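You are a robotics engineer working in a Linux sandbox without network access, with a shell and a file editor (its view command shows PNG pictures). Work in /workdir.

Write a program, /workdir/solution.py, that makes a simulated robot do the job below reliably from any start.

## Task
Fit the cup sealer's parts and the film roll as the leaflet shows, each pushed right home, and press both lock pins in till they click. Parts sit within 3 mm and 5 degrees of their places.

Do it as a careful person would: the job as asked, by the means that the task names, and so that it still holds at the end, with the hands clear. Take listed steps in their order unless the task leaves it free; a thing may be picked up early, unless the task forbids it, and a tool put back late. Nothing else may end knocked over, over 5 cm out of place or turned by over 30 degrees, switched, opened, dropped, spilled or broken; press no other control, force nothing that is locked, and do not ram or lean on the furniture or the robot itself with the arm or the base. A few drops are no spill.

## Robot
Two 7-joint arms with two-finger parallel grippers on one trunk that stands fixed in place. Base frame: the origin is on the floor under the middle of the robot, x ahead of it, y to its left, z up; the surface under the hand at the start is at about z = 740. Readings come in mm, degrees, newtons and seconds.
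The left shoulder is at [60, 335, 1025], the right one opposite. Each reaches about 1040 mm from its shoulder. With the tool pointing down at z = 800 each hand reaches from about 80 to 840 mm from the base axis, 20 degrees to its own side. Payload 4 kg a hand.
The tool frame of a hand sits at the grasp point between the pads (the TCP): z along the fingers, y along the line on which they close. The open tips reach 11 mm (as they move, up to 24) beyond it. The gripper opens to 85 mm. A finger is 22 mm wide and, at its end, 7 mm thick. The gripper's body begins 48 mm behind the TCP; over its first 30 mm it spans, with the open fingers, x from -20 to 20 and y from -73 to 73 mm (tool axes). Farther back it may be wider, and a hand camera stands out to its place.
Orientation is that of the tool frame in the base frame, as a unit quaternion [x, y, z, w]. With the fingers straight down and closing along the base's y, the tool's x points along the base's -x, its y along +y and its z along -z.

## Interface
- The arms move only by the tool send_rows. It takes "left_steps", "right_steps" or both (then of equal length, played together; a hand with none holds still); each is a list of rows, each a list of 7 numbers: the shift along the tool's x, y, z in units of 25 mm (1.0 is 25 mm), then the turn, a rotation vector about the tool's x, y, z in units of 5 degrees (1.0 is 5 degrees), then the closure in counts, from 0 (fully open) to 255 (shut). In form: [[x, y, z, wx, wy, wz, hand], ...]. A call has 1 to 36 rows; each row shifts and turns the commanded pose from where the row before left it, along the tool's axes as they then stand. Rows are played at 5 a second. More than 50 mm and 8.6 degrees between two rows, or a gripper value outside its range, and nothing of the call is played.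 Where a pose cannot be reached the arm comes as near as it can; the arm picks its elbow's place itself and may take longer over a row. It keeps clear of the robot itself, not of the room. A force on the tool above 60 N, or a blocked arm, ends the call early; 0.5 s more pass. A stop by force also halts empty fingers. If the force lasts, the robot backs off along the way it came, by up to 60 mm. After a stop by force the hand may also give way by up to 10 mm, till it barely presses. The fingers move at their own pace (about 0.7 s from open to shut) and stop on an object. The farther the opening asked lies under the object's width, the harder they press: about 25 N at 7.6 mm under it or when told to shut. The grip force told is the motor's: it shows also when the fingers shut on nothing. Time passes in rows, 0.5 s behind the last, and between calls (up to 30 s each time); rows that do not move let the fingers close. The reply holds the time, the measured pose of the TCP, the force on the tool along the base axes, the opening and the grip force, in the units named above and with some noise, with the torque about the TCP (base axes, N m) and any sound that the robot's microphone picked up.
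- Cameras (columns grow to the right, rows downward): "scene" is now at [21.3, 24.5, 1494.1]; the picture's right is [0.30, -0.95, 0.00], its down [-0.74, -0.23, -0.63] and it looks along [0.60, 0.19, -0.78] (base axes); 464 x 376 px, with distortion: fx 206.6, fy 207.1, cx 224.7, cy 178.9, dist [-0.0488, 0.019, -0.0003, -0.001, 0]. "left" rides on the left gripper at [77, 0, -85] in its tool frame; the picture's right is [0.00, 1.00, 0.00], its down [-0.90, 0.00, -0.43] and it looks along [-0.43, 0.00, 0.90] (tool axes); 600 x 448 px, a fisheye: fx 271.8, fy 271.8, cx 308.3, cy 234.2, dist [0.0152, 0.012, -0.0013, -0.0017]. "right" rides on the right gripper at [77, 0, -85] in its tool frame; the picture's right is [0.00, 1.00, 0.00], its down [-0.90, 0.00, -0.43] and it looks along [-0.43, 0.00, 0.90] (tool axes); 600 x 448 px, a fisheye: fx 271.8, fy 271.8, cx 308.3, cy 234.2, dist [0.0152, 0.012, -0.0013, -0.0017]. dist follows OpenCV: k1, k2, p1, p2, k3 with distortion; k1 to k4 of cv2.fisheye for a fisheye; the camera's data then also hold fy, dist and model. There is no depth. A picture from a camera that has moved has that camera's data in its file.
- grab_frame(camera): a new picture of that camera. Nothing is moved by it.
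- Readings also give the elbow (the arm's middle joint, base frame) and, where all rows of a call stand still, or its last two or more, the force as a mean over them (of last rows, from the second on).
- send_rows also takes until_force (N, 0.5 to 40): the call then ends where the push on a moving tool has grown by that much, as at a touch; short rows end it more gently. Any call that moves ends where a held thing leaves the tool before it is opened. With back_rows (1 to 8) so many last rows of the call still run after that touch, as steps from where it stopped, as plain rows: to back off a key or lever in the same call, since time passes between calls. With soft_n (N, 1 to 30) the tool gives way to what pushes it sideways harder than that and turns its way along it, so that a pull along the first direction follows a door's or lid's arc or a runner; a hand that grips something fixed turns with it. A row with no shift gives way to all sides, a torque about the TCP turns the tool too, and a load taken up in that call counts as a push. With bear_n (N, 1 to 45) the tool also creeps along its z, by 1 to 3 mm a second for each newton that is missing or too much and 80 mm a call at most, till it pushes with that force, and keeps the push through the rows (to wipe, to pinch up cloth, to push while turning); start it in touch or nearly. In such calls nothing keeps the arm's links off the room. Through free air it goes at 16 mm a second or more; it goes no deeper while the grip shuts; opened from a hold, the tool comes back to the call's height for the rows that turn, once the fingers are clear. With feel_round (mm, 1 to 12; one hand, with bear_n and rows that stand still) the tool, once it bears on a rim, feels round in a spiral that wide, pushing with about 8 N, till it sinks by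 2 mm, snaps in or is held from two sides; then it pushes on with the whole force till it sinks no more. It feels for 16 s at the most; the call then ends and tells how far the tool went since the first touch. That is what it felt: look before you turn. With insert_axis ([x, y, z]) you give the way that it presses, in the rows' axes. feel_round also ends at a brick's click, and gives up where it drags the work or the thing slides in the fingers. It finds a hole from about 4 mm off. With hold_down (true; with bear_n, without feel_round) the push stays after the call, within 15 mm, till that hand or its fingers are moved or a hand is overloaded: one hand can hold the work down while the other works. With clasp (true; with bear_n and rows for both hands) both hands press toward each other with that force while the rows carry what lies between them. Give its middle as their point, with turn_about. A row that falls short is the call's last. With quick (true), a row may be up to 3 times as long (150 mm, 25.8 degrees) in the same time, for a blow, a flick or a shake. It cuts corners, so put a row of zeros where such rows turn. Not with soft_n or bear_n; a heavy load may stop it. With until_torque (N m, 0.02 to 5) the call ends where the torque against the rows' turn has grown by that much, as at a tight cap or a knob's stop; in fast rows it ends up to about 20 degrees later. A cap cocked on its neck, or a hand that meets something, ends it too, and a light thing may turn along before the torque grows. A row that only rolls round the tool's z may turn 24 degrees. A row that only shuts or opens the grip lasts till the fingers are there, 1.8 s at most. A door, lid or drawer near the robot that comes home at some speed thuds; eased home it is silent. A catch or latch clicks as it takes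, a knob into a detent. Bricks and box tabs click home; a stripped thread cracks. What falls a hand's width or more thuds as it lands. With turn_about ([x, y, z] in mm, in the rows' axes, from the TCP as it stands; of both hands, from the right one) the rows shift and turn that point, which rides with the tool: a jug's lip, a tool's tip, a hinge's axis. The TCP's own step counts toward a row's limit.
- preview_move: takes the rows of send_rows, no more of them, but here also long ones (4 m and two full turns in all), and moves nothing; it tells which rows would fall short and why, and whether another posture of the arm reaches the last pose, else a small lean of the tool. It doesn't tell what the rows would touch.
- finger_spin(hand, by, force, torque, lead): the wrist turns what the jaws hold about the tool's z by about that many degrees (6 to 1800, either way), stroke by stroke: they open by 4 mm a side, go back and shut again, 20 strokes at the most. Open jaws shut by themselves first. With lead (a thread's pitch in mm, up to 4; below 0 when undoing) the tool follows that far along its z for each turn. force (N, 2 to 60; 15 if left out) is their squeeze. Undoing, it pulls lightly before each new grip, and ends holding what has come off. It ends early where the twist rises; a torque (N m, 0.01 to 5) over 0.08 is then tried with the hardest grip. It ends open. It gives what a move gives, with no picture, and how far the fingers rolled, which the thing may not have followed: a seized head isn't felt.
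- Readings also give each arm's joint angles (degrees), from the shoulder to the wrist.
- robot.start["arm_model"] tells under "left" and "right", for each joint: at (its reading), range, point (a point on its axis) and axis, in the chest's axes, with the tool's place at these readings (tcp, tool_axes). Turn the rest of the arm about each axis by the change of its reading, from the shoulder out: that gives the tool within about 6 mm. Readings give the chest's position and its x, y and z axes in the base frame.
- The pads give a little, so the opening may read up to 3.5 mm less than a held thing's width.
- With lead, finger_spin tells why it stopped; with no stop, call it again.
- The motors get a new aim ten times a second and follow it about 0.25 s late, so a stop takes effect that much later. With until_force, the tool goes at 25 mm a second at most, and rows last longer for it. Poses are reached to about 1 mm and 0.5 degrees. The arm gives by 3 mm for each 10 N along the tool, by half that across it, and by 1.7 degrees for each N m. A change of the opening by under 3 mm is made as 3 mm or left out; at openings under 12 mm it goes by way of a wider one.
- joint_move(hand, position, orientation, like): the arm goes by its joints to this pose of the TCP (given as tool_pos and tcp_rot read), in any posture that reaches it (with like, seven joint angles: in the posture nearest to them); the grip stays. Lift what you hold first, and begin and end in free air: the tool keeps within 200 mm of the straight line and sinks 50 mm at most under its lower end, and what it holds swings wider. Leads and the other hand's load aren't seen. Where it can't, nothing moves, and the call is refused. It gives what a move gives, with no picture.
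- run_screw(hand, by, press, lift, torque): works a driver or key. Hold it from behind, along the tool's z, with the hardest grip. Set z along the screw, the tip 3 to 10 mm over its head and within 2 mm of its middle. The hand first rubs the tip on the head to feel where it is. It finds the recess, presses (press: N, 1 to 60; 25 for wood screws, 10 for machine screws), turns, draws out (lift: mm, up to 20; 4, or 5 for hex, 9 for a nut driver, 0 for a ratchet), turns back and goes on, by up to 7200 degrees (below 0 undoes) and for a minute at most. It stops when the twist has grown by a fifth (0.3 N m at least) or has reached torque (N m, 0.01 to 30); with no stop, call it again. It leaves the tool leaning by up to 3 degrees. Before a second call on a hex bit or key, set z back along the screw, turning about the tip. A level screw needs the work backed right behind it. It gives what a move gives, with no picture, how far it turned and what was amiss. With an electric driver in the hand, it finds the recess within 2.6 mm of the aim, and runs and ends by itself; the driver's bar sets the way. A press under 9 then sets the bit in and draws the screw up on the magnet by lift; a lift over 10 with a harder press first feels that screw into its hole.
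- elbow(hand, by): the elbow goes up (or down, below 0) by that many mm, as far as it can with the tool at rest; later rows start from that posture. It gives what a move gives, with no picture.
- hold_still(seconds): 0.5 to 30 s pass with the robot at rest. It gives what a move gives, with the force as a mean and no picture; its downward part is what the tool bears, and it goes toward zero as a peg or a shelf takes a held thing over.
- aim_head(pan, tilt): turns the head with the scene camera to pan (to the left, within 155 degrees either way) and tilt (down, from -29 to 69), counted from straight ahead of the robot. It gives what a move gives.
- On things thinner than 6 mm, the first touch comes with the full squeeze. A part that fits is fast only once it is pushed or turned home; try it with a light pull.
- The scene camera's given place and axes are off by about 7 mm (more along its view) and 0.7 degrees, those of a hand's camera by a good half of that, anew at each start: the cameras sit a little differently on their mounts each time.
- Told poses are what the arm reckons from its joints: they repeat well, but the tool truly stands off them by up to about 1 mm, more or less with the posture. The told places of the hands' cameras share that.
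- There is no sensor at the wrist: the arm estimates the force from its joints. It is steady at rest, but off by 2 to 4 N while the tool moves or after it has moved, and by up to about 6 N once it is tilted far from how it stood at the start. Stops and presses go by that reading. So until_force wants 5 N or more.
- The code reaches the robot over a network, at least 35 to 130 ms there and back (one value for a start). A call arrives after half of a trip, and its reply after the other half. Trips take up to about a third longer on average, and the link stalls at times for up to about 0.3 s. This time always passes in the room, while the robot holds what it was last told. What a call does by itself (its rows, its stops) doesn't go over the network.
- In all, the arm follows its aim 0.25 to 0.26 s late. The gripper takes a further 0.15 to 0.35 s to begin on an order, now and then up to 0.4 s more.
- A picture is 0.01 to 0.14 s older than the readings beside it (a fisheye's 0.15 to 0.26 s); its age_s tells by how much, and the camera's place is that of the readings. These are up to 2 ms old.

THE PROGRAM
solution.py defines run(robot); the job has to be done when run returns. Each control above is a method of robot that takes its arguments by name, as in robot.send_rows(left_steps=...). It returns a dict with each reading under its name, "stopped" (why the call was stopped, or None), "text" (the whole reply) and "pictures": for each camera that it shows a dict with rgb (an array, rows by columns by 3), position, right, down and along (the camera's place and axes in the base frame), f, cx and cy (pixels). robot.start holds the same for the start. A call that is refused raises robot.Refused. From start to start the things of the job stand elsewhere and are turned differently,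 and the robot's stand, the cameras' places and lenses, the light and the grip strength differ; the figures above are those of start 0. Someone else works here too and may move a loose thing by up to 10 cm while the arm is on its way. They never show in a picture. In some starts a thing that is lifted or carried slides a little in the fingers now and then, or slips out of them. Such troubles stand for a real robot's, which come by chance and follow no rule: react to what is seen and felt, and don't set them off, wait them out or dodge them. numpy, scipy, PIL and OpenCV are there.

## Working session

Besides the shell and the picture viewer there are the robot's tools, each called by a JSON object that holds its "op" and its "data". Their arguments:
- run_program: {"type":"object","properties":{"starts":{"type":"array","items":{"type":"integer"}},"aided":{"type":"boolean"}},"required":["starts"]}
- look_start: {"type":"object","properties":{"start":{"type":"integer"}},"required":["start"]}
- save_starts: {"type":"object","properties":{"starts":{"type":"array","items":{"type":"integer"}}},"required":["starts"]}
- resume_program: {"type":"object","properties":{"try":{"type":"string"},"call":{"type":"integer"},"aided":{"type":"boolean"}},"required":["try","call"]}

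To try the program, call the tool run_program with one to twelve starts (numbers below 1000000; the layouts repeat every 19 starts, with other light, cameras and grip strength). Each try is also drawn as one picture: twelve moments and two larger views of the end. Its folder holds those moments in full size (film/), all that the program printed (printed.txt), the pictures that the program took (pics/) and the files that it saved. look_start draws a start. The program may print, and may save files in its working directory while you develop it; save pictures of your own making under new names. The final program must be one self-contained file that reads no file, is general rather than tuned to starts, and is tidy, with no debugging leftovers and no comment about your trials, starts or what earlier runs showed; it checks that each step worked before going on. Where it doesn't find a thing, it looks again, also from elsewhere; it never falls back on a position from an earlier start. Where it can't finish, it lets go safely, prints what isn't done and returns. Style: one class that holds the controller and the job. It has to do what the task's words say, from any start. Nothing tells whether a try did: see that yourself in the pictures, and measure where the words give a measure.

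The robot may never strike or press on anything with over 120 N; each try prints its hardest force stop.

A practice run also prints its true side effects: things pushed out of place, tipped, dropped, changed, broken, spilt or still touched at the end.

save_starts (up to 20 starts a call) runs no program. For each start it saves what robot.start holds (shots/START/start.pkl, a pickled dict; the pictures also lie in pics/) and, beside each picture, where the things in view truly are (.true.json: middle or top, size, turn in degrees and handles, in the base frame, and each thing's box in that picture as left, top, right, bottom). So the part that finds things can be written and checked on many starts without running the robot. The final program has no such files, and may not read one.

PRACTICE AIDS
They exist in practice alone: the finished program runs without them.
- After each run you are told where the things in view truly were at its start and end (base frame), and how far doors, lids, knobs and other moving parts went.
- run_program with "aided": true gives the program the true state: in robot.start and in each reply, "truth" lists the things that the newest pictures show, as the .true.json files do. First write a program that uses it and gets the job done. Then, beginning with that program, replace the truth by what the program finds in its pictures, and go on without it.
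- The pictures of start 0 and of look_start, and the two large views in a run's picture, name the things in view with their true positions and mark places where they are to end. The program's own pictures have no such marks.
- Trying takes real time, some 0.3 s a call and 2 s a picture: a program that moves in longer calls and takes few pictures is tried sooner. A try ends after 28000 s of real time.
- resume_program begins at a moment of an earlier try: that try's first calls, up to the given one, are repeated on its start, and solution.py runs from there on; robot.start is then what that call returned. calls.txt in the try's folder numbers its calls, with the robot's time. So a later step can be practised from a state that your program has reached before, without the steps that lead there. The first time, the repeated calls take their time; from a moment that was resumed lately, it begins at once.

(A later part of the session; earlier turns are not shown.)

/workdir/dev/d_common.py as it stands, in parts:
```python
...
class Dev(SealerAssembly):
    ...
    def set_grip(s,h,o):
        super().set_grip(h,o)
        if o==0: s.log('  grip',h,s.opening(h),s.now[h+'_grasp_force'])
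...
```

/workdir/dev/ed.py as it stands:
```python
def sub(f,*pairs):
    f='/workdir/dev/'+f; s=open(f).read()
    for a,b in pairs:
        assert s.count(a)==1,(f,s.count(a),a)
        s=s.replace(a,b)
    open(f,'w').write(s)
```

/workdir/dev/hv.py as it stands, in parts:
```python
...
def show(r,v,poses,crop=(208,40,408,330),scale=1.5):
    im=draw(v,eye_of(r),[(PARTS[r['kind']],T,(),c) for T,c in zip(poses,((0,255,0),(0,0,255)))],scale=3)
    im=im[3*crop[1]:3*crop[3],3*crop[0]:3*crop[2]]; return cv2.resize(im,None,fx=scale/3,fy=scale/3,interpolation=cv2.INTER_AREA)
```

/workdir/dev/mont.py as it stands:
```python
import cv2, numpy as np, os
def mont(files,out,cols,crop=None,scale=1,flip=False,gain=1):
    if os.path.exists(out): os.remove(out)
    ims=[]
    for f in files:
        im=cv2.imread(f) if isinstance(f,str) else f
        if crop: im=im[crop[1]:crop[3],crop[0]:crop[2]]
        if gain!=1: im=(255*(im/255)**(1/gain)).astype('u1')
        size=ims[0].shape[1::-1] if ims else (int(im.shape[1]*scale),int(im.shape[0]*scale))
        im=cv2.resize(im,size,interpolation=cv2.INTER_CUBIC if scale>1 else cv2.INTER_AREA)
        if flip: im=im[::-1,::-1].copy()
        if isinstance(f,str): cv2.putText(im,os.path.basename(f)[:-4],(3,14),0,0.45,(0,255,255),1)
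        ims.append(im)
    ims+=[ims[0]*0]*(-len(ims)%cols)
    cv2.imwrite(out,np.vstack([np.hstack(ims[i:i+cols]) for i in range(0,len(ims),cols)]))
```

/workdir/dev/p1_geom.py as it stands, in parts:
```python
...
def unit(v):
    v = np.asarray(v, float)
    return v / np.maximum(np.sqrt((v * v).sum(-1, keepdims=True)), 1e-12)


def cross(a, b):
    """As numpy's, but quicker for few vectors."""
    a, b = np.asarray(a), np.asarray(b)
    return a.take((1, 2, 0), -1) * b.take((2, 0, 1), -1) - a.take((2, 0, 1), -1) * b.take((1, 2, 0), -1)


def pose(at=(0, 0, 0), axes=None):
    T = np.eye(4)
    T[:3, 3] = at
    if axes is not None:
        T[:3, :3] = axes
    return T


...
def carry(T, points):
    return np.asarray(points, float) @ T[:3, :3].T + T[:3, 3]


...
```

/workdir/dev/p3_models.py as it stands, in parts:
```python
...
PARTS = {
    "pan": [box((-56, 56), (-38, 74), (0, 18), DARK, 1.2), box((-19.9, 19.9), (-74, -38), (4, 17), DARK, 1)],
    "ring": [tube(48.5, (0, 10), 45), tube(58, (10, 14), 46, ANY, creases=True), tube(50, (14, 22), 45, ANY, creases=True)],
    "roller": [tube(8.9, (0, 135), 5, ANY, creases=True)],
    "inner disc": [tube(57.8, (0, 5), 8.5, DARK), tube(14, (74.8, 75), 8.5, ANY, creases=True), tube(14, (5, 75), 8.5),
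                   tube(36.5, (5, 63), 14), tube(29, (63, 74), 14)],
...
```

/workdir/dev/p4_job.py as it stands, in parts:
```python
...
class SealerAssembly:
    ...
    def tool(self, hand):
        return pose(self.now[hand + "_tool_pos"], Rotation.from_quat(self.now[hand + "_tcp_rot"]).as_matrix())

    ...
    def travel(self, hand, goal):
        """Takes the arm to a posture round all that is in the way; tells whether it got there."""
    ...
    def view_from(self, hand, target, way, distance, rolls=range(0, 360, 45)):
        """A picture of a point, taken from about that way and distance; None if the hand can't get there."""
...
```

```bash
cd /workdir/dev; head -c 29000 p6_fit.py
```

```text
    # ---- keeping track of things

    def track(self, thing, views, before):
        """Measures a loose thing anew and gives how clearly the last picture shows it.

        If that is much less clearly than before, the thing counts as missing."""
        floor, upright, reaches = lowest(thing.kind, thing.pose), thing.pose[2, 2] > 0.9, (14, 8, 5, 3, 2)
        solids = PARTS[thing.kind][2 * (upright and thing.kind == "pin"):]  # its shank then mirrors the table
        tries = [(self.refine(thing, solids, views, reaches, floor - level, 0.5, 0.2), 0.015 * abs(floor - level) / len(views))
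                 for level in (TABLE_Z, TABLE_Z + TRAY_FLOOR)]
        if not (upright and thing.kind in ("roller", "pin")):
            tries.append((self.refine(thing, solids, views, reaches, 0, 2, 2), 0.15))
        T, fit = max(tries, key=lambda one: agreement(one[0][1]) - one[1])[0]
        if agreement(fit, -1) < max(0.28, 0.5 * before) and fit.points[-1] > 12:
            self.reject(thing)
            raise RuntimeError(f"the {thing.kind} is no longer where it was seen")
        thing.pose = T
        return agreement(fit, -1)

    def forget(self, thing):
        self.loose = [other for other in self.loose if other is not thing]

    def reject(self, thing):
        self.forget(thing)
        self.rejected.append(thing)

    def track_sealer(self, views, load=()):
        """Measures the sealer anew, for pushes may shift it; gives its pose as these pictures' arm reckons it."""
        fit = self.fit_sealer(views, self.sealer, (0.6, 0.6, 0.4, 0.05, 0.05, 0.12), (6, 4, 3, 2), load)
        if max(agreement(fit, i) for i in range(len(views))) < 0.5 and self.sealer_state != "checked":
            self.sealer_state = "doubtful"
            raise RuntimeError("the sealer may have been shifted")
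        seen = self.sealer @ twist(fit.x)
        self.sealer = self.sealer @ twist(fit.x * (1, 1, 0, 0, 0, 1))
        return seen

    def load(self, hand):
        held = self.held[hand]
        return Load(CAMERA_MOUNT @ self.mounts[hand], PARTS[held.kind], held.pose, held.grasp.hold,
                    [(SEALER, inverse(self.tool(hand)) @ self.sealer)])

    def track_held(self, hand, view):
        """Measures anew how the held part sits in the fingers, and gives its slide since the last look.

        In doubt the hand nods and looks again: the part's edges then stay in place, and those behind it don't."""
        held, views, start = self.held[hand], [view], self.tool(hand)
        if held.kind == "pin":  # its bare steel shows no outline to rely on
            return np.zeros(4)
        least = 7 if held.kind == "pan" else 3
        slide, clear = seek_slide(views, self.load(hand), least)
        if not slide.any() and clear > 0.3:
            return slide
        pivot = pose(carry(held.pose, PARTS[held.kind][0].middle))
        nods = np.array([start @ pivot @ turn(Y, degrees) @ inverse(pivot) for degrees in (-2.5, 2.5)])
        for goal in (nods[self.tool_room(self.balls(hand), nods, self.bodies()).argmax()], start):
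            self.glide(hand, goal, 4)
            views.append(self.picture(hand))
            slide, clear = seek_slide(views[-2:], self.load(hand), least)
            if clear > (0.35 if slide.any() else 0.2):
                held.pose = slid(self.load(hand), slide).pose
                return slide
        if not self.regripped:
            held.firm = False
            raise RuntimeError(f"the {held.kind} is not to be made out between the fingers")
        return np.zeros(4)

    # ---- planning a step

    def pick_paths(self, thing, grasp):
        """The tool's ways down to a thing for each of its turns, and the room that the hand has on them."""
        ends = np.array([thing.pose @ turn(Z, spin) @ grasp.pose for spin in SPINS[thing.kind]])
        paths = np.array([shift(z=z) @ ends for z in (100, 70, 40, 20, 0)]).swapaxes(0, 1)
        floor = lowest(thing.kind, thing.pose)
        room = np.minimum(self.tool_room(finger_balls(grasp.opening), paths, self.bodies(thing), floor - 12),
                          self.tool_room(BODY_BALLS, paths, self.bodies())).min(1)
        return paths, np.where(self.tool_room(finger_balls(grasp.width), ends, [], floor) > 0, room, -1)

    def fit_paths(self, step, way, short, grip, opening, part=None):
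        """The tool's ways to a part's place and off it again for each of its turns, and the room on them."""
        end = way[-1] + step.out * (short - step.out @ way[-1])
        corners = [pose(offset) for offset in (*way, end, end + LIFT_OFF * step.home[:3, 2])]
        places = self.sealer @ np.array(corners[:1] + [T for A, B in zip(corners, corners[1:]) for T in line(A, B, 30)]) @ step.home
        paths = np.array([places @ turn(Z, spin) @ grip for spin in FIT_SPINS[step.kind]])
        bodies = self.bodies(part)
        beside = bodies[:-len(self.machine(part))]
        room = np.full(len(paths), self.tool_room(balls_of(PARTS[step.kind]), places, beside, 0).min())
        for k in range(len(places) - 1, -1, -1):
            left = room > 2
            room[left] = np.min([room[left], self.tool_room(BODY_BALLS, paths[left, k], bodies),
                                 self.tool_room(finger_balls(opening), paths[left, k], bodies) + 3], 0)
        return paths, room

    def best_of(self, hand, groups, least=5):
        """For groups of paths with their room: each group's best path as its cost, its index and its posture."""
        paths, room = (np.concatenate(a) for a in zip(*groups))
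        free = room > least
        q, cost = np.zeros((len(paths), 7)), np.full(len(paths), np.inf)
        q[free], cost[free] = self.postures_for(hand, paths[free])
        cost = (cost + 3 * np.maximum(16 - room, 0)).reshape(len(groups), -1)
        return [(c.min(), c.argmin(), qs[c.argmin()]) for c, qs in zip(cost, q.reshape(len(groups), -1, 7))]

    def plans(self, step):
        """The ways in which a hand can pick one of the loose parts for a step and then fit it, best first."""
        things, grasps = [thing for thing in self.loose if thing.kind == step.kind], GRASPS[step.kind]
        picks, found = [], []
        for thing in things:
            paths = [self.pick_paths(thing, grasp) for grasp in grasps]
            picks += [(i, Plan(grasps[i].cost + cost, thing, hand, grasps[i], SPINS[step.kind][k], q))
                      for hand in HANDS for i, (cost, k, q) in enumerate(self.best_of(hand, paths)) if np.isfinite(cost)]
        for way, short, extra in approaches(step):
            paths = {i: self.fit_paths(step, way, short, grasps[i].pose, slack_grip(grasps[i]), things[0] if len(things) == 1 else None)
                     for i in {i for i, _ in picks}}
            for hand in {plan.hand for _, plan in picks}:
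                tried = sorted({i for i, plan in picks if plan.hand == hand})
                costs = {i: best[0] + extra for i, best in zip(tried, self.best_of(hand, [paths[i] for i in tried]))}
                found += [plan._replace(cost=plan.cost + costs[i]) for i, plan in picks
                          if plan.hand == hand and np.isfinite(costs[i])]
            if found and min(plan.cost for plan in found) < 90:
                break
        return sorted(found, key=lambda plan: plan.cost)

    # ---- handling a part

    def pick(self, plan):
        """Goes down to a loose part, watching it on the way, grips it and lifts it."""
        thing, hand, grasp = plan.thing, plan.hand, plan.grasp
        self.park(HANDS[hand == "left"])
        self.set_grip(hand, grasp.opening)
        if not self.travel(hand, plan.posture):
            raise RuntimeError(f"the {hand} hand finds no way to the {thing.kind}")
        above, views, clear = self.tool(hand), [], 0
        try:
            for height in (45, 14, 0):
                views.append(self.picture(hand))
                clear = self.track(thing, views, clear)
                goal = thing.pose @ turn(Z, plan.spin) @ grasp.pose
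                change = untwist(inverse(above) @ shift(z=100) @ goal)
                if np.linalg.norm(change[:3]) > 14 or np.linalg.norm(change[3:]) > 8:
                    raise RuntimeError(f"the {thing.kind} stands otherwise than planned for")
                self.settle_at(hand, shift(z=height) @ goal)
            self.set_grip(hand, 0)
            self.forget(thing)
            if not max(grasp.width - 4, 0.5 * grasp.width) < self.opening(hand) < grasp.width + 4:
                self.set_grip(hand, grasp.opening)
                raise RuntimeError(f"the fingers did not close on the {thing.kind} as they should")
            self.held[hand] = SimpleNamespace(kind=thing.kind, width=self.opening(hand), grasp=grasp, pose=inverse(grasp.pose),
                                              origin=thing.pose @ turn(Z, plan.spin), posture=plan.posture, firm=True)
            settling = fit_load([self.picture(hand)], self.load(hand), (0.7, 0.7, 0.2, 0.1), (4, 3, 2))
            self.held[hand].pose = slid(self.load(hand), settling * (thing.kind != "pin")).pose
        finally:
            self.nudge(hand, 40 * Z, 8)
            self.nudge(hand, Z * max(above[2, 3] - self.tool(hand)[2, 3], 0), 15)
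        if np.hypot(*self.track_held(hand, self.picture(hand))[:2]) > 6:
            self.held[hand].firm = False
            raise RuntimeError(f"the {thing.kind} has sunk in the fingers")

    def let_go(self, hand, away, sag=0.0):
        """Opens the fingers, follows the part down as far as it may sag, and draws them back."""
        held, self.held[hand] = self.held[hand], None
        self.set_grip(hand, slack_grip(held.grasp))
        if sag:
            self.nudge(hand, -sag * Z, 2)
        self.nudge(hand, LIFT_OFF * away, 5)

    def put_back(self, hand):
        """Sets the held part down where it was taken from."""
        held, self.regripped = self.held[hand], True
        grasp = held.grasp._replace(pose=inverse(held.pose), opening=slack_grip(held.grasp))
        cost, i, posture = self.best_of(hand, [self.pick_paths(SimpleNamespace(kind=held.kind, pose=held.origin), grasp)], 2)[0]
        spin, posture = (SPINS[held.kind][i], posture) if np.isfinite(cost) else (0, held.posture)
        if not self.travel(hand, posture):
            raise RuntimeError(f"the {hand} hand finds no way to put the {held.kind} back")
        above = self.tool(hand)
        self.track_held(hand, self.picture(hand))
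        goal = held.origin @ turn(Z, spin) @ inverse(held.pose)
        self.glide(hand, shift(z=85) @ goal, 6, until_force=9)
        if not self.press(hand, goal, Z, PEG + 7, 4, 8) and held.kind == "roller" and held.origin[2, 2] > 0.9:
            self.settle_at(hand, shift(z=PEG + 7) @ goal)
            self.enter(hand, goal, Z, PEG)
        for pace in (2, 1):
            self.press(hand, goal, Z, -8, pace, 6)
        self.loose.append(SimpleNamespace(kind=held.kind, pose=held.origin @ turn(Z, spin)))
        self.let_go(hand, Z)
        self.glide(hand, above, 12)

    def place(self, hand, step):
        """Brings the held part before its place, lines it up by sight, slides it on and lets go.

        Tells whether it was felt to come home; None if it slid in the fingers and was drawn back."""
        held, options = self.held[hand], []
        for way, short, extra in approaches(step):
            cost, i, q = self.best_of(hand, [self.fit_paths(step, way, short, inverse(held.pose), slack_grip(held.grasp))], 2)[0]
            options.append((cost + extra, way, short, FIT_SPINS[step.kind][i], q))
        for cost, way, short, spin, posture in sorted(options, key=lambda option: option[0]):
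            if np.isfinite(cost) and self.travel(hand, posture):
                break
        else:
            raise RuntimeError(f"the {hand} hand finds no way to the place of the {step.name}")
        sealer, views, trail = self.sealer, [], [self.tool(hand)]
        free = way[:-1] if step.kind == "pan" else way

        def goal(offset):
            return sealer @ pose(offset) @ step.home @ turn(Z, spin) @ inverse(held.pose)

        try:
            for offset in (*free[1:], free[-1]):
                views.append(self.picture(hand))
                was = held.pose
                if self.track_held(hand, views[-1]).any():
                    if step.kind == "pan":
                        trail = [T @ was @ inverse(held.pose) for T in trail]
                    return None
                sealer = self.track_sealer(views, [(PARTS[held.kind], T @ held.pose) for T in trail])
                self.settle_at(hand, goal(offset))
                trail.append(self.tool(hand))
            home, out = goal((0, 0, 0)), sealer[:3, :3] @ step.out
            if step.kind == "pan":
                entered = self.lay_down(hand, goal(way[-1] * (1, 1, 0)))
            else:
                entered = self.enter(hand, home, out, step.travel)
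            if not entered:
                raise RuntimeError(f"the {step.kind} does not find its way in")
            felt = self.slide_home(hand, step, home, out, short)
            left = self.short_of(hand, home, out) * (not felt)
            least, most = {"pan": (-8, 70), "pin": (-np.inf, 10)}.get(step.kind, (-8, step.travel - 8))
            if not (least < left < most and self.borne(hand)):
                raise RuntimeError(f"the {step.kind} does not go in as it should")
            self.fitted[step.name] = SimpleNamespace(kind=step.kind, pose=pose(max(left, 0) * step.out) @ step.home)
            self.let_go(hand, sealer[:3, :3] @ step.home[:3, 2], 3.5 * (step.kind == "roll"))
            trail = [goal(way[0])]
            return felt
        finally:
            for T in trail[::-1]:
                self.glide(hand, T, 12)

    def borne(self, hand):
        """Tells whether the sealer bears the held part; only a roller is thin enough to pass beside its shaft."""
        if self.held[hand].kind != "roller":
            return True
        start = self.tool(hand)
        stopped = self.nudge(hand, -10 * Z, 1, until_force=7)
        self.glide(hand, start, 3)
        return bool(stopped)

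    def short_of(self, hand, home, out):
        return (self.tool(hand)[:3, 3] - home[:3, 3]) @ out

    def press(self, hand, home, out, short, pace, limit):
        """Moves against the way out till the tool is so far short of home; tells whether a force stopped it first."""
        left = self.short_of(hand, home, out) - short
        return left > 0.5 and bool(self.nudge(hand, -left * out, pace, until_force=limit))

    def enter(self, hand, home, out, rim):
        """Gets the held part past the rim that lies so far short of home; if it meets that, it tries all round."""
        spacing, depth, enough = (1.3, 12, 12) if self.held[hand].kind == "pin" else (2.5, 7, 5)
        across = aimed((0, 0, 0), out, X + Z)[:3, :3] * spacing
        for i, probe in enumerate(PROBES):
            if i > 1:
                self.nudge(hand, 3.5 * out)
                self.glide(hand, pose(across @ probe + out * max(self.short_of(hand, home, out), rim - 2)) @ home, 4)
            if not self.press(hand, home, out, rim - depth, 1 if i else 1.5, 6) or self.short_of(hand, home, out) < rim - enough:
                return True
        return False

    def lay_down(self, hand, down):
        """Lowers the held pan between its rails till it just clears the base."""
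        if not self.enter(hand, down, Z, RAIL_Z - BASE_Z):
            return False
        self.press(hand, down, Z, -4, 1, 5)
        self.nudge(hand, 0.7 * Z)
        return True

    def slide_home(self, hand, step, home, out, short=0):
        """Drives a part on till it is so far short of its place; with none, tells whether it was felt to stop there."""
        firm = PIN_PUSH if step.kind == "pin" else SLIDE_PUSH
        stuck = all(self.press(hand, home, out, max(short, 6), pace, firm) for pace in (4, 2, 2))
        if short or (stuck and self.short_of(hand, home, out) > 9):
            return False
        for _ in range(2):
            stopped = self.press(hand, home, out, -6 - firm, 1.3, firm)
            if step.kind == "pin" and self.clicked:
                return True
            if not stopped or self.short_of(hand, home, out) < 2.5:
                return stopped and self.short_of(hand, home, out) > -4
        return False

    def bring_hand(self, groups, grasps):
        """Brings a hand to the start of the best path in some groups, one for each grasp; gives its choices, or None."""
        options = [(cost + grasp.cost + 30 * (self.tool(hand)[2, 3] > HIGH - 20), hand, grasp, i, q) for hand in HANDS
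                   for grasp, (cost, i, q) in zip(grasps, self.best_of(hand, groups)) if np.isfinite(cost)]
        for _, hand, grasp, i, posture in sorted(options, key=lambda option: option[0])[:3]:
            self.park(HANDS[hand == "left"])
            self.set_grip(hand, grasp.opening)
            if self.travel(hand, posture):
                return hand, grasp, i
        return None

    def push(self, step):
        """Pushes a part home with the finger tips; tells whether it was felt home, or None if no hand gets at it."""
        part, pushes = self.fitted[step.name], PUSHES[step.kind]
        for run_up in (30, 10):
            start = step.out * (max((part.pose - step.home)[:3, 3] @ step.out, step.travel - pushes[0].pose[2, 3] + 15) + run_up)
            chosen = self.bring_hand([self.fit_paths(step, [start], 0, push.pose, push.opening, part) for push in pushes], pushes)
            if chosen:
                break
        else:
            return None
        hand, push, spin = chosen[0], chosen[1], FIT_SPINS[step.kind][chosen[2]]
        sealer = self.track_sealer([self.picture(hand)])
        home, out = sealer @ step.home @ turn(Z, spin) @ push.pose, sealer[:3, :3] @ step.out
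        before = pose(sealer[:3, :3] @ start) @ home
        self.settle_at(hand, before)
        try:
            felt, left = self.slide_home(hand, step, home, out), self.short_of(hand, home, out)
            part.pose = pose(max(left, 0) * (not felt) * step.out) @ step.home
            if left < -8:
                del self.fitted[step.name]
                raise RuntimeError(f"the {step.kind} is not on the sealer")
            return felt
        finally:
            self.glide(hand, before, 10)

    def make_room(self):
        """If the leaflet stands before the spindles, draws the sealer's front a little toward the robot by its ring holder."""
        lanes = [chain((x, SPINDLE_TIP, SPINDLE_Z), (x, SPINDLE_TIP - 300, SPINDLE_Z), 5) for x in (-SPINDLE_X, SPINDLE_X)]
        if self.sealer_turned or clearance(carry_balls(self.sealer[None], np.vstack(lanes)), self.fixtures, 100)[0] > 75:
            return
        side = -np.sign(self.sealer[0, 0])
        corners = [self.sealer @ shift(side * x, HOLDER_Y, HOLDER_Z + z) for x, z in ((0, 35), (0, -16), (30, -16), (95, -16))]
        groups = []
        for hook in HOOKS:
            paths = np.array([[corner @ turn(Z, spin) @ hook.pose for corner in corners] for spin in range(0, 360, 30)])
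            groups.append((paths, self.tool_room(hand_balls(0), paths[:, :3], self.bodies()).min(1) + 5))
        chosen = self.bring_hand(groups, HOOKS)
        if chosen:
            hand, start = chosen[0], self.tool(chosen[0])
            self.settle_at(hand, shift(z=-51) @ start)
            self.sealer_turned, self.sealer_state = True, "doubtful"
            self.nudge(hand, (corners[3] - corners[1])[:3, 3], 3, until_force=25)
            self.nudge(hand, (corners[1] - corners[2])[:3, 3], 6)
            self.nudge(hand, 75 * Z)
            self.sealer = self.sealer @ shift(y=150) @ turn(Z, 13 * side) @ shift(y=-150)
            self.find_sealer_again()

    # ---- the job

    def seat(self, step, felt):
        """Sees to it that a part is right home; one on a shaft may have followed the fingers as they let go."""
        if felt and (step.kind in ("pan", "ring", "pin")):
            return
        pushed = self.push(step)
        if not (felt if pushed is None else pushed):
            raise RuntimeError("it is not right home")

    def fetch(self, step, tried):
        """Picks up a part for a step, not by the ways tried already if there are others; gives the hand."""
        if step.kind == "ring":
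            self.make_room()
        if self.missing():
            self.look_for_missing([self.picture(hand) for hand in HANDS], OVERVIEWS)
        plans = self.plans(step)
        if not plans:
            for thing in [thing for thing in self.loose if thing.kind == step.kind]:
                self.reject(thing)
            raise RuntimeError("no hand finds a way to pick it and fit it")
        plan = min(plans, key=lambda p: p.cost + 15 * tried.count((p.hand, id(p.grasp))))
        tried.append((plan.hand, id(plan.grasp)))
        self.pick(plan)
        return plan.hand

    def complete(self, step):
        """Does a step, taking it up again after troubles; tells whether it is done."""
        tried, setbacks, felt = [], 0, False
        self.sealer_state, self.clicked, self.regripped = "known", False, False
        for _ in range(12):
            try:
                if self.sealer_state == "doubtful":
                    self.find_sealer_again()
                hand = next((hand for hand in HANDS if self.held[hand]), None)
                if hand and (setbacks > 1 or not self.held[hand].firm):
                    self.put_back(hand)
                    hand = None
                if step.name not in self.fitted:
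                    if hand is None:
                        hand, setbacks = self.fetch(step, tried), 0
                    felt = self.place(hand, step)
                if step.name in self.fitted:
                    self.seat(step, felt)
                    return True
            except RuntimeError as trouble:
                print(f"{step.name}: {trouble}")
                setbacks += self.sealer_state != "doubtful"
        return False

    def run(self):
        to_do = list(STEPS)
        try:
            self.survey()
            while to_do and self.complete(to_do[0]):
                to_do.pop(0)
            for hand in HANDS:
                if self.held[hand]:
                    self.put_back(hand)
            for hand in HANDS:
                self.park(hand)
        except RuntimeError as trouble:
            print(trouble)
        print("Not done: " + ", ".join(step.name for step in to_do) if to_do else "All parts are fitted.")


def run(robot):
    SealerAssembly(robot).run()
```

```bash
cd /workdir/dev; cat d_common.py; cat fake.py; cat tr.py; cat lg.sh; cat mk.sh
```

```text
import time, pickle, os, traceback
_LOG=open('log.txt','a',buffering=1)
_print=print
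def print(*a,**k): _print(*a,**k,file=_LOG)
np.set_printoptions(precision=2, suppress=True, linewidth=200)
KIND={'cup sealer':'sealer','drip pan':'pan','cup ring':'ring','guide roller':'roller','inner reel disc':'inner disc','sealing film roll':'roll','outer reel disc':'outer disc','take-up spool':'spool','lock pin':'pin'}
def true_things(now):
    tr=now.get('truth') or []; tr=tr['things'] if isinstance(tr,dict) else tr; out=[]
    for t in tr:
        if t['name'] not in KIND: continue
        c=t['centre']; T=pose((c[0],c[1],t['foot_top_z'][0]))@turn(Z,t['yaw'])
        if t['tilt']>45: T=pose(c)@turn(Z,t['yaw']-90)@turn(Y,90)@shift(0,0,-22.5)
        out.append(SimpleNamespace(kind=KIND[t['name']],pose=T))
    return out
MID={'pan':(0,0,9),'ring':(0,0,11),'roller':(0,0,67.5),'inner disc':(0,0,37.5),'roll':(0,0,65),'outer disc':(0,0,21.5),'spool':(0,0,76.5),'pin':(0,0,22.5)}
class Counting:
    def __init__(s,robot,n=0): s.r=robot; s.n=n; s.start=robot.start; s.Refused=robot.Refused; s.t=0
    def __getattr__(s,name):
        f=getattr(s.r,name)
        def g(**k):
            s.n+=1; t=time.time()
            try: return f(**k)
            except s.Refused as e: print('   REFUSED',name,e); raise
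            finally: s.t+=time.time()-t
        return g
_fit=fit_outlines; FITS=[]
def fit_outlines(sights,sigma,reaches=(10,6,3,2),start=None):
    f=_fit(sights,sigma,reaches,start); FITS.append(f); del FITS[:-60]; return f
_seek=seek_slide; SEEK=[]
def seek_slide(v,l,m):
    r=_seek(v,l,m); SEEK.append(r); return r
def fs(f): return f'{f.x} {agreement(f):.2f}/{f.points.sum()}'
PICNO={}
def freeze(o):
    if isinstance(o,View) and id(o.rgb) in PICNO: o=o._replace(rgb=PICNO[id(o.rgb)][0])
    if isinstance(o,tuple) and hasattr(o,'_fields'): return ('__nt',type(o).__name__,[freeze(a) for a in o])
    if isinstance(o,SimpleNamespace): return ('__ns',freeze(o.__dict__))
    if isinstance(o,(list,tuple)): return type(o)(freeze(a) for a in o)
    if isinstance(o,dict): return {k:freeze(a) for k,a in o.items()}
    return o
def thaw(o):
    if isinstance(o,tuple) and len(o) and isinstance(o[0],str) and o[0]=='__nt': return globals()[o[1]](*[thaw(a) for a in o[2]])
    if isinstance(o,tuple) and len(o) and isinstance(o[0],str) and o[0]=='__ns': return SimpleNamespace(**thaw(o[1]))
    if isinstance(o,(list,tuple)): return type(o)(thaw(a) for a in o)
    if isinstance(o,dict): return {k:thaw(a) for k,a in o.items()}
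    return o
class Dev(SealerAssembly):
    def __init__(s,robot,state=None):
        s.npic=0
        if state:
            s.__dict__.update(thaw(pickle.load(open(state,'rb')))); s.robot=Counting(robot,s.robot); s.now=robot.start; s.npic=0
        else: super().__init__(Counting(robot))
        s.t0=time.time(); s.quiet=False
    def log(s,*a): print(f'[{s.robot.n} {s.now["clock"]:.0f}s]',*a)
    def state(s):
        d={k:v for k,v in s.__dict__.items() if k not in('now','first_views')}; d['robot']=s.robot.n; return d
    def save(s,name):
        pickle.dump(freeze(s.state()),open(f'state_{name}.pkl','wb')); s.log('SAVED',name,f'real {time.time()-s.t0:.0f}s robot {s.robot.t:.0f}s')
    def rec(s,name,*args):
        d=s.state(); d['now']={k:v for k,v in s.now.items() if k not in('pictures','text','arm_model')}
        with open('trace.pkl','ab') as f: pickle.dump(freeze((name,d,args)),f)
    def view_at(s,c,taken):
        v=super().view_at(c,taken); PICNO[id(v.rgb)]=((c,np.asarray(taken['position']).round(1).tolist(),s.npic),v.rgb); s.npic+=1; return v
    def call(s,control,**k):
        try: return super().call(control,**k)
        finally:
            r=s.now['stopped']; h=k.get('hand') or ('left' if 'left_steps' in k else 'right')
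            extra={a:b for a,b in s.now.items() if not a.startswith(('left','right','chest','head','stopped')) and a not in('text','pictures','clock','stopped','truth','stops so far') and b}
            if r or extra or 'bear_n' in k or k.get('until_force',9)!=9:
                rows=np.array(k.get(h+'_steps',[[0]*7])); F=s.force(h)@(s.sealer[:3,:3] if s.sealer is not None else np.eye(3))
                s.log('   ',control[:4],h[0],f'{np.linalg.norm(rows[:,:3].sum(0))*25:.1f}mm',{a[:7]:b for a,b in k.items() if 'steps' not in a and a not in('like','position','orientation','hand','insert_axis')},'F',F.round(1),'at',carry(inverse(s.sealer),s.tool(h)[:3,3]).round(1) if s.sealer is not None else '',f'o {s.opening(h):.1f}','STOP '+str(r)[11:80].replace('the force on the tool changed by as much as was asked','')[:50] if r else '',extra or '')
    def set_grip(s,h,o):
        super().set_grip(h,o)
        if o==0: s.log('  grip',h,s.opening(h),s.now[h+'_grasp_force'])
    def find_sealer(s,views):
        s.rec('find_sealer',views); super().find_sealer(views)
    def fit_mounts(s,views,T):
        if len(views)>6: s.rec('fit_mounts',views,T)
        r=super().fit_mounts(views,T); f=FITS[-1]; s.log('mounts',len(views),f'{r[2]:.2f}',untwist(r[0])[[0,1,2,5]],*((f.x[6:12],f.x[12:],(f.hits/(f.points+1))) if len(views)>6 else ())); return r
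    def find_parts(s,views,*a):
        s.rec('find_parts',views); n=len(s.loose); t=time.time(); super().find_parts(views,*a)
        s.log('found',' | '.join(f'{t.kind} {t.pose[:3,3].round().astype(int)}{"" if t.pose[2,2]>.9 else " LYING"} {t.clear:.2f}' for t in s.loose[n:]),'missing',s.missing(),f'{time.time()-t:.0f}s','leaflet',[untwist(T)[[0,1,5]] for o,T in s.fixtures])
    def track(s,thing,views,before):
        s.rec('track',thing,views); was=thing.pose
        try: return super().track(thing,views,before)
        finally: s.log('  track',thing.kind,(thing.pose-was)[:3,3].round(1),'at',thing.pose[:3,3].round(1),*[f'{agreement(f):.2f}' for f in FITS[-3:]],FITS[-1].points,'err',s.err(thing.kind,thing.pose))
    def err(s,kind,T,R=np.eye(3)):
        tr=s.now.get('truth') or []; tr=tr['things'] if isinstance(tr,dict) else tr
        c=carry(T,MID[kind]); tt=[t for t in tr if KIND.get(t['name'])==kind]
        if not tt: return ''
        t=min(tt,key=lambda t:np.linalg.norm(t['centre']-c)); return f"{((t['centre']-c)@R).round(1)} {t['tilt']-angle(T[:3,2],Z):.0f}"
    def track_sealer(s,views,load=()):
        s.rec('track_sealer',views,load); FITS.clear()
        try: return super().track_sealer(views,load)
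        finally: s.log('  sealer',*[f'{f.x[[0,1,2,5]].round(1)} {agreement(f):.2f}/{f.points.sum()}' for f in FITS])
    def find_sealer_again(s):
        super().find_sealer_again(); s.log('  SEALER AGAIN',untwist(s.sealer)[[0,1,5]],*[f'{agreement(f):.2f}' for f in FITS[-4:]])
    def track_held(s,h,view):
        s.rec('track_held',h,view); SEEK.clear()
        try: return super().track_held(h,view)
        finally:
            if s.held[h]: s.log('  held',*[f'{x.round(1) if x.any() else ""}{c:.2f}' for x,c in SEEK],'true-est',s.err(s.held[h].kind,s.tool(h)@s.held[h].pose,s.tool(h)[:3,:3]))
    def enter(s,h,home,out,rim):
        s.log('  enter rim',rim,'left %.1f'%s.short_of(h,home,out)); n=s.robot.n; r=super().enter(h,home,out,rim); s.log('  entered',r,s.robot.n-n) if s.robot.n>n+1 else 0; return r
    def slide_home(s,h,step,home,out,short=0):
        r=super().slide_home(h,step,home,out,short); s.log('  slid',step.name,'short',short,'left %.1f'%s.short_of(h,home,out),'felt',r); return r
    def push(s,step):
        s.log('  PUSH',step.name); r=super().push(step); s.log('  pushed',r); return r
    def put_back(s,h):
        s.log('  PUT BACK'); super().put_back(h)
    def plans(s,step):
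        t=time.time(); o=super().plans(step)
        if o: p=o[0]; g=p.grasp.pose; s.log(f'PLAN {step.name} {p.hand} cost {p.cost:.0f} tilt {angle(g[:3,2],-Z):.0f} w {p.grasp.width} cam {"up" if g[2,0]>0.01 else "dn"} n={len(o)} {time.time()-t:.1f}s')
        return o
    def route(s,h,goal,*a):
        t=time.time(); w=super().route(h,goal,*a)
        if w is None or time.time()-t>3: s.log('  route',h,w and len(w),s.room(h,np.array([s.joints(h),goal])),f'{time.time()-t:.1f}s')
        return w
    def complete(s,step):
        s.save([a.name for a in STEPS].index(step.name)); r=super().complete(step); s.log('DONE' if r else 'FAILED',step.name); return r
def run(robot):
    d=Dev(robot)
    try: d.run()
    except Exception: print(traceback.format_exc()); _print(traceback.format_exc()[-300:])
    _print(''.join(dict.fromkeys(l for l in open('log.txt') if not l.startswith('[')))[:600])
# kinematic stand-in for the robot: tests the planning only
import json,pickle,sys,time
exec(''.join(open(f'/workdir/dev/{f}.py').read() for f in ('p1_geom','p2_vis','p3_models','p4_job','p5_find','p6_fit','d_common')))
from off import truth,leaflet
print=_print
np.set_printoptions(precision=1,suppress=True,linewidth=170)
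class Fake:
    class Refused(Exception): pass
    def __init__(s,n):
        s.start=dict(pickle.load(open(f'/workdir/shots/{n}/start.pkl','rb'))); s.st=dict(s.start); chest=pose(s.st['chest position'],np.transpose(s.st['chest axes']))
        s.arms={h:arm_from(s.st['arm_model'][h],chest) for h in HANDS}; s.job=None; s.worst=99
    def setq(s,h,q):
        T=joint_frames(s.arms[h],q)[2][0]; s.st[h+'_joint angles']=q.tolist(); s.st[h+'_tool_pos']=T[:3,3].tolist(); s.st[h+'_tcp_rot']=Rotation.from_matrix(T[:3,:3]).as_quat().tolist()
    def joint_move(s,hand,position,orientation,like):
        s.st['stopped']=None; s.st['clock']+=0.6+np.abs(np.array(like)-s.st[hand+'_joint angles']).max()/17; s.setq(hand,np.array(like)); return dict(s.st)
    def hold_still(s,seconds): s.st['stopped']=None; s.st['clock']+=seconds+.5; return dict(s.st)
    def aim_head(s,**k): return dict(s.st)
    def send_rows(s,**k):
        s.st['stopped']='touch' if k.get('until_force') in(8,26) and np.linalg.norm((k.get('left_steps') or k['right_steps'])[0][:3])*25<1.31 else None
        if s.st['stopped']:
            for h in HANDS:
                if h+'_steps' in k: k[h+'_steps']=k[h+'_steps'][:4]
        for h in HANDS:
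            if h+'_steps' in k:
                q=np.array([s.st[h+'_joint angles']]); T=joint_frames(s.arms[h],q)[2][0]
                for r in k[h+'_steps']:
                    assert np.linalg.norm(r[:3])<=2 and np.linalg.norm(r[3:6])<=(1.72 if np.abs(r[:5]).max()>1e-6 else 4.8),r
                    T=T@twist(np.array(r[:6])*(25,25,25,5,5,5)); q,m=follow(s.arms[h],q,T[None],3); s.st['clock']+=.2
                    if m[0]>2 or slack(s.arms[h],q)[0]<-5: print('   !! row',m,slack(s.arms[h],q))
                s.setq(h,q[0]); s.st['clock']+=.6; o=85.4*(1-r[6]/255)
                s.st[h+'_opening']=s.width if r[6]==255 and s.width else o
        return dict(s.st)
    width=0
if __name__=='__main__':
  def fit_load(*a): return np.zeros(4)
  class F(Dev):
    def picture(s,c): s.call('hold_still',seconds=.5); s.pics+=1; return 1
    pics=0
    def save(s,n): pass
    def find_sealer(s,v): s.sealer=[T for k,T in tr if k=='sealer'][0]
    def find(s,*a): return [SimpleNamespace(pose=leaflet(n))]
    def find_parts(s,v): s.loose=[SimpleNamespace(kind=k,pose=T) for k,T in tr if k!='sealer']; print(' surveyed',len(v),s.pics,s.now['clock'])
    def fit_mounts(s,v,T): return T,s.mounts,1
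    def track(s,t,v,b): return 1
    def track_held(s,h,v): return np.zeros(4)
    def borne(s,h): return True
    def find_sealer_again(s): s.sealer_state="checked"; [s.park(h) for h in HANDS]; print("  turned",untwist(s.sealer)[[0,1,5]])
    def track_sealer(s,v,l=()): return s.sealer
    def call(s,c,**k): return SealerAssembly.call(s,c,**k)
    def set_grip(s,h,o): SealerAssembly.set_grip(s,h,o)
    def enter(s,*a): return SealerAssembly.enter(s,*a)
    def slide_home(s,*a): return SealerAssembly.slide_home(s,*a)
    def pick(s,p):
        s.robot.r.width=p.grasp.width; e=untwist(inverse(joint_frames(s.arms[p.hand],p.posture)[2][0])@shift(z=100)@p.thing.pose@turn(Z,p.spin)@p.grasp.pose)
        if np.abs(e).max()>1: print("ERR",e,p.posture)
        super().pick(p)
    def push(s,step):
        s.robot.r.width=0; r=SealerAssembly.push(s,step)
        if not r: print('    PUSH',step.name,r)
        return r
    def seat(s,step,felt): return super().seat(step,felt and len(sys.argv)>0 and not os.environ.get('PUSH'))
    def log(s,*a):
        if a[0]!='DONE': Dev.log(s,*a)
  for n in map(int,sys.argv[1:]):
    print('layout',n); tr=truth(n); d=F(Fake(n))
    try: d.run()
    except RuntimeError as e: print('CRASH',e)
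    print('clock',d.now['clock'],'calls',d.robot.n,'pics',d.pics)
# offline loader for trace.pkl of a run
import json,pickle,sys,time,glob,os
os.chdir('/tmp')
exec(''.join(open(f'/workdir/dev/{f}.py').read() for f in ('p1_geom','p2_vis','p3_models','p4_job','p5_find','p6_fit','d_common')))
print=_print
np.set_printoptions(precision=1,suppress=True,linewidth=170)
sys.path.insert(0,'/workdir/dev')
from mont import mont
_P={}
def pics(run):
    if run not in _P:
        _P[run]=[(f[:-5]+'.png',json.load(open(f))) for f in sorted(glob.glob(f'/workdir/runs/{run}/pics/*.json')) if 'true' not in f]
    return _P[run]
def fill(run,o):
    if isinstance(o,View):
        if isinstance(o.rgb,tuple):
            c,p,n=o.rgb
            cand=[(abs(i-n),f,j) for i,(f,j) in enumerate(pics(run)) if f.endswith(c+'.png') and np.abs(np.array(j['position'])-p).max()<0.11]
            _,f,j=min(cand,key=lambda a:a[0]); j=dict(j,rgb=cv2.imread(f)[...,::-1],model='fisheye' if o.fisheye else 'x',dist=o.dist)
            v=o._replace(rgb=view_of(c,j,o.balls).rgb); NAMES[id(v.rgb)]=(os.path.basename(f),v.rgb); return v
        return o
    if isinstance(o,(list,tuple)) and not hasattr(o,'_fields'): return type(o)(fill(run,a) for a in o)
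    return o
NAMES={}; ALPHA=[0.0]
def rigid(v):
    if v.camera=='scene': return v
    b=v.balls[np.abs(v.balls[:,3]-19)<1e-6]; b=b[:3] if v.camera=='left' else b[-3:]
    R=v.pose[:3,:3]@CAMERA_MOUNT[:3,:3].T; at=b[:,:3].mean(0)+R@(CAMERA_MOUNT[:3,3]+(0,0,66)); assert np.linalg.norm(at-v.pose[:3,3])<4,(at,v.pose)
    return v._replace(pose=pose(at+ALPHA[0]*(v.pose[:3,3]-at),v.pose[:3,:3]))
def trace(run):
    out=[]
    with open(f'/workdir/runs/{run}/trace.pkl','rb') as f:
        while True:
            try: out.append(pickle.load(f))
            except EOFError: return out
def entry(run,e):
    name,d,args=thaw(e); j=SealerAssembly.__new__(SealerAssembly); j.unseen=[]; j.__dict__.update(d); return name,j,fill(run,args)
def truths(j):
    tr=j.now.get('truth') or []; return tr['things'] if isinstance(tr,dict) else tr
def draw(view,eye,items,scale=2,gain=1.3):
    im=(255*np.clip(view.rgb/255,0,1)**(1/gain)).astype('u1')[...,::-1]; im=cv2.resize(im,None,fx=scale,fy=scale,interpolation=cv2.INTER_CUBIC)
    for solids,T,others,col in items:
        _,px,n,tint,_=outline(view,eye,solids,T,others)
        for p in px: cv2.circle(im,tuple(int(round(a)) for a in ((p+.5)*scale-.5)*8),8,col,-1,cv2.LINE_AA,3)
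    return im
#!/bin/bash
# lg.sh run_start from to
sed -n "/$2/,/$3/p" /workdir/runs/$1/log.txt | sed "s/{'until_f': \([0-9]*\)[.0]*}/u\1/; s/ (\(left\|right\) hand): the force on the tool chan.*//; s/  */ /g" | cut -c1-${W:-170} | grep -v "SAVED" | head -${4:-60}
#!/bin/bash
cd /workdir/dev; cat p1_geom.py p2_vis.py p3_models.py p4_job.py p5_find.py p6_fit.py "$@" > ../solution.py; python -m py_compile ../solution.py && rm -rf ../__pycache__
```

```bash
cd /workdir/dev; export OMP_NUM_THREADS=1 OPENBLAS_NUM_THREADS=1; sed -i 's/    def find_parts(s,v): s.loose/    def find_parts(s,v,*a): s.loose/' fake.py; (timeout 560 python fake.py 0 1 2 3 4 5 6 7 8 9 > /tmp/fa.txt 2>&1 &) ; timeout 560 python fake.py 10 11 12 13 14 15 16 17 18 > /tmp/fb.txt 2>&1; sleep 15; cat /tmp/fa.txt /tmp/fb.txt | grep -v "PLAN\|surveyed" | cut -c1-160 | head -80
```

```text
layout 10
All parts are fitted.
clock 719.730333655795 calls 388 pics 87
layout 11
All parts are fitted.
clock 705.6053913251149 calls 381 pics 87
layout 12
All parts are fitted.
clock 696.2656715412163 calls 378 pics 87
layout 13
All parts are fitted.
clock 721.4388754399382 calls 390 pics 87
layout 14
All parts are fitted.
clock 705.9460764077775 calls 380 pics 87
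layout 15
All parts are fitted.
clock 706.7550694715229 calls 383 pics 87
layout 16
All parts are fitted.
clock 657.9412198944515 calls 363 pics 87
layout 17
  turned [ 630.1   -8.5 -159. ]
All parts are fitted.
clock 716.0989639205651 calls 391 pics 87
layout 18
All parts are fitted.
clock 719.4213913059706 calls 385 pics 87
```

```bash
cd /workdir/dev; sleep 45; cat /tmp/fa.txt | grep -v "PLAN\|surveyed" | cut -c1-160 | head -50; grep -h "PLAN.*\(pin\|inner\)" /tmp/fa.txt /tmp/fb.txt | cut -d']' -f2 | cut -c1-75 | paste - - - | sed 's/PLAN //g; s/lock pin//g; s/reel disc//g; s/cost/c/g; s/  */ /g'
```

```text
layout 0
[50 100s]   route left 6 [40.  16.9] 3.2s
  turned [ 489.1  110.5 -171. ]
[148 278s]   route left 5 [12.8 27.7] 4.2s
[165 305s]   route left 6 [27.9 15.3] 3.8s
[289 538s]   route left 4 [40. 40.] 5.1s
All parts are fitted.
clock 703.2331356319476 calls 383 pics 87
layout 1
All parts are fitted.
clock 700.0598952733335 calls 384 pics 87
layout 2
All parts are fitted.
clock 695.123362429206 calls 377 pics 87
layout 3
All parts are fitted.
clock 689.6065088071326 calls 377 pics 87
layout 4
All parts are fitted.
clock 693.6853269464034 calls 377 pics 87
layout 5
All parts are fitted.
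clock 700.1056969814458 calls 380 pics 87
layout 6
All parts are fitted.
clock 714.8123014513119 calls 388 pics 87
layout 7
All parts are fitted.
clock 730.3339958006212 calls 392 pics 87
layout 8
All parts are fitted.
clock 731.3537457002449 calls 394 pics 87
layout 9
[188 348s]   route left 5 [40.  38.8] 4.3s
 inner left c 35 tilt 45 w 4 cam dn n=5 0.6s	 left left c 62 tilt 30 w 16 cam dn n=10 2.4s	 right left c 23 tilt 30 w 16 cam dn n=11 2.6s
 inner left c 54 tilt 45 w 4 cam dn n=4 0.8s	 left left c 50 tilt 15 w 16 cam dn n=22 2.7s	 right left c 128 tilt 75 w 16 cam dn n=12 1.1s
 inner left c 52 tilt 45 w 4 cam dn n=4 1.0s	 left left c 74 tilt 15 w 16 cam dn n=20 2.6s	 right left c 31 tilt 15 w 16 cam dn n=12 2.2s
 inner left c 60 tilt 45 w 4 cam dn n=4 0.9s	 left left c 74 tilt 15 w 16 cam dn n=22 3.0s	 right left c 37 tilt 30 w 16 cam dn n=12 2.4s
 inner left c 60 tilt 45 w 4 cam dn n=4 0.8s	 left left c 51 tilt 15 w 16 cam dn n=22 3.0s	 right left c 35 tilt 15 w 16 cam dn n=12 1.9s
 inner left c 64 tilt 45 w 4 cam dn n=4 0.7s	 left left c 54 tilt 15 w 16 cam dn n=26 3.4s	 right left c 42 tilt 15 w 16 cam dn n=12 2.6s
 inner left c 42 tilt 45 w 4 cam dn n=5 0.9s	 left left c 63 tilt 15 w 16 cam dn n=18 2.5s	 right left c 34 tilt 15 w 16 cam dn n=10 2.0s
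 inner left c 77 tilt 45 w 4 cam dn n=4 0.8s	 left left c 54 tilt 15 w 16 cam dn n=24 2.9s	 right left c 42 tilt 30 w 16 cam dn n=12 2.4s
 inner left c 62 tilt 45 w 4 cam dn n=5 0.7s	 left right c 69 tilt 15 w 16 cam dn n=26 2.5s	 right right c 24 tilt 15 w 16 cam dn n=14 2.1s
 inner left c 50 tilt 45 w 4 cam up n=6 0.8s	 inner left c 66 tilt 45 w 4 cam dn n=4 0.6s	 left left c 51 tilt 15 w 16 cam dn n=24 3.2s
 right left c 39 tilt 30 w 16 cam dn n=10 1.8s	 inner left c 57 tilt 60 w 4 cam up n=2 0.7s	 left left c 52 tilt 15 w 16 cam dn n=20 2.1s
 right left c 56 tilt 30 w 16 cam dn n=8 1.0s	 inner left c 86 tilt 45 w 4 cam dn n=4 0.8s	 left left c 49 tilt 15 w 16 cam dn n=26 2.5s
 right left c 45 tilt 15 w 16 cam dn n=14 2.2s	 inner left c 78 tilt 45 w 4 cam dn n=4 0.8s	 left left c 51 tilt 15 w 16 cam dn n=20 2.0s
 right left c 38 tilt 15 w 16 cam dn n=10 1.5s	 inner left c 87 tilt 60 w 4 cam up n=1 0.6s	 left left c 55 tilt 15 w 16 cam dn n=20 2.6s
 right left c 37 tilt 30 w 16 cam dn n=10 1.7s	 inner left c 52 tilt 45 w 4 cam dn n=6 0.6s	 left left c 59 tilt 15 w 16 cam dn n=26 3.3s
 right left c 36 tilt 30 w 16 cam dn n=12 2.5s	 inner left c 58 tilt 45 w 4 cam dn n=4 0.9s	 left right c 51 tilt 30 w 16 cam dn n=24 3.0s
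 right right c 25 tilt 15 w 16 cam dn n=14 2.8s	 inner left c 50 tilt 30 w 4 cam dn n=6 0.8s	 left left c 73 tilt 30 w 16 cam dn n=6 3.5s
 right left c 29 tilt 30 w 16 cam dn n=14 3.0s	 inner left c 56 tilt 45 w 4 cam dn n=4 0.9s	 left left c 56 tilt 15 w 16 cam dn n=22 2.1s
 right left c 30 tilt 15 w 16 cam dn n=10 1.8s		
```

```bash
cd /workdir/dev; export OMP_NUM_THREADS=1 OPENBLAS_NUM_THREADS=1; tail -3 /tmp/fa.txt | cut -c1-120; cat > /tmp/e.py <<'EOF'
from ed import sub
sub('p6_fit.py',
('''        self.set_grip(hand, grasp.opening)
        if not self.travel(hand, plan.posture):
            raise RuntimeError(f"the {hand} hand finds no way to the {thing.kind}")
        above, views, clear = self.tool(hand), [], 0
''','''        self.set_grip(hand, grasp.opening)
        views = self.side_views(hand, thing) if thing.pose[2, 2] < 0.9 else []
        if not self.travel(hand, plan.posture):
            raise RuntimeError(f"the {hand} hand finds no way to the {thing.kind}")
        above, clear = self.tool(hand), 0
'''),
('''    def forget(self, thing):
''','''    def side_views(self, hand, thing):
        """Pictures of a part that lies, from both its sides: only so does its height show."""
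        middle, across = carry(thing.pose, PARTS[thing.kind][-1].middle), unit(cross(thing.pose[:3, 2], Z))
        views = [self.view_from(hand, middle, side * across + 1.4 * Z, 230) for side in (-1, 1)]
        return [view for view in views if view]

    def forget(self, thing):
'''))
EOF
PYTHONPATH=. python /tmp/e.py; timeout 300 python fake.py 1 | tail -5; ./mk.sh d_common.py; tar czf bak/r017.tgz p?_*.py d_common.py
```

```text
[348 644s] PLAN right lock pin left cost 52 tilt 30 w 16 cam dn n=9 1.2s
All parts are fitted.
clock 693.7862561887713 calls 379 pics 87
[282 526s] PLAN take-up spool right cost 48 tilt 45 w 44 cam dn n=12 1.6s
[321 600s] PLAN left lock pin left cost 50 tilt 15 w 16 cam dn n=22 2.4s
[351 647s] PLAN right lock pin left cost 128 tilt 75 w 16 cam dn n=12 1.0s
All parts are fitted.
clock 719.0790599722169 calls 393 pics 89
```

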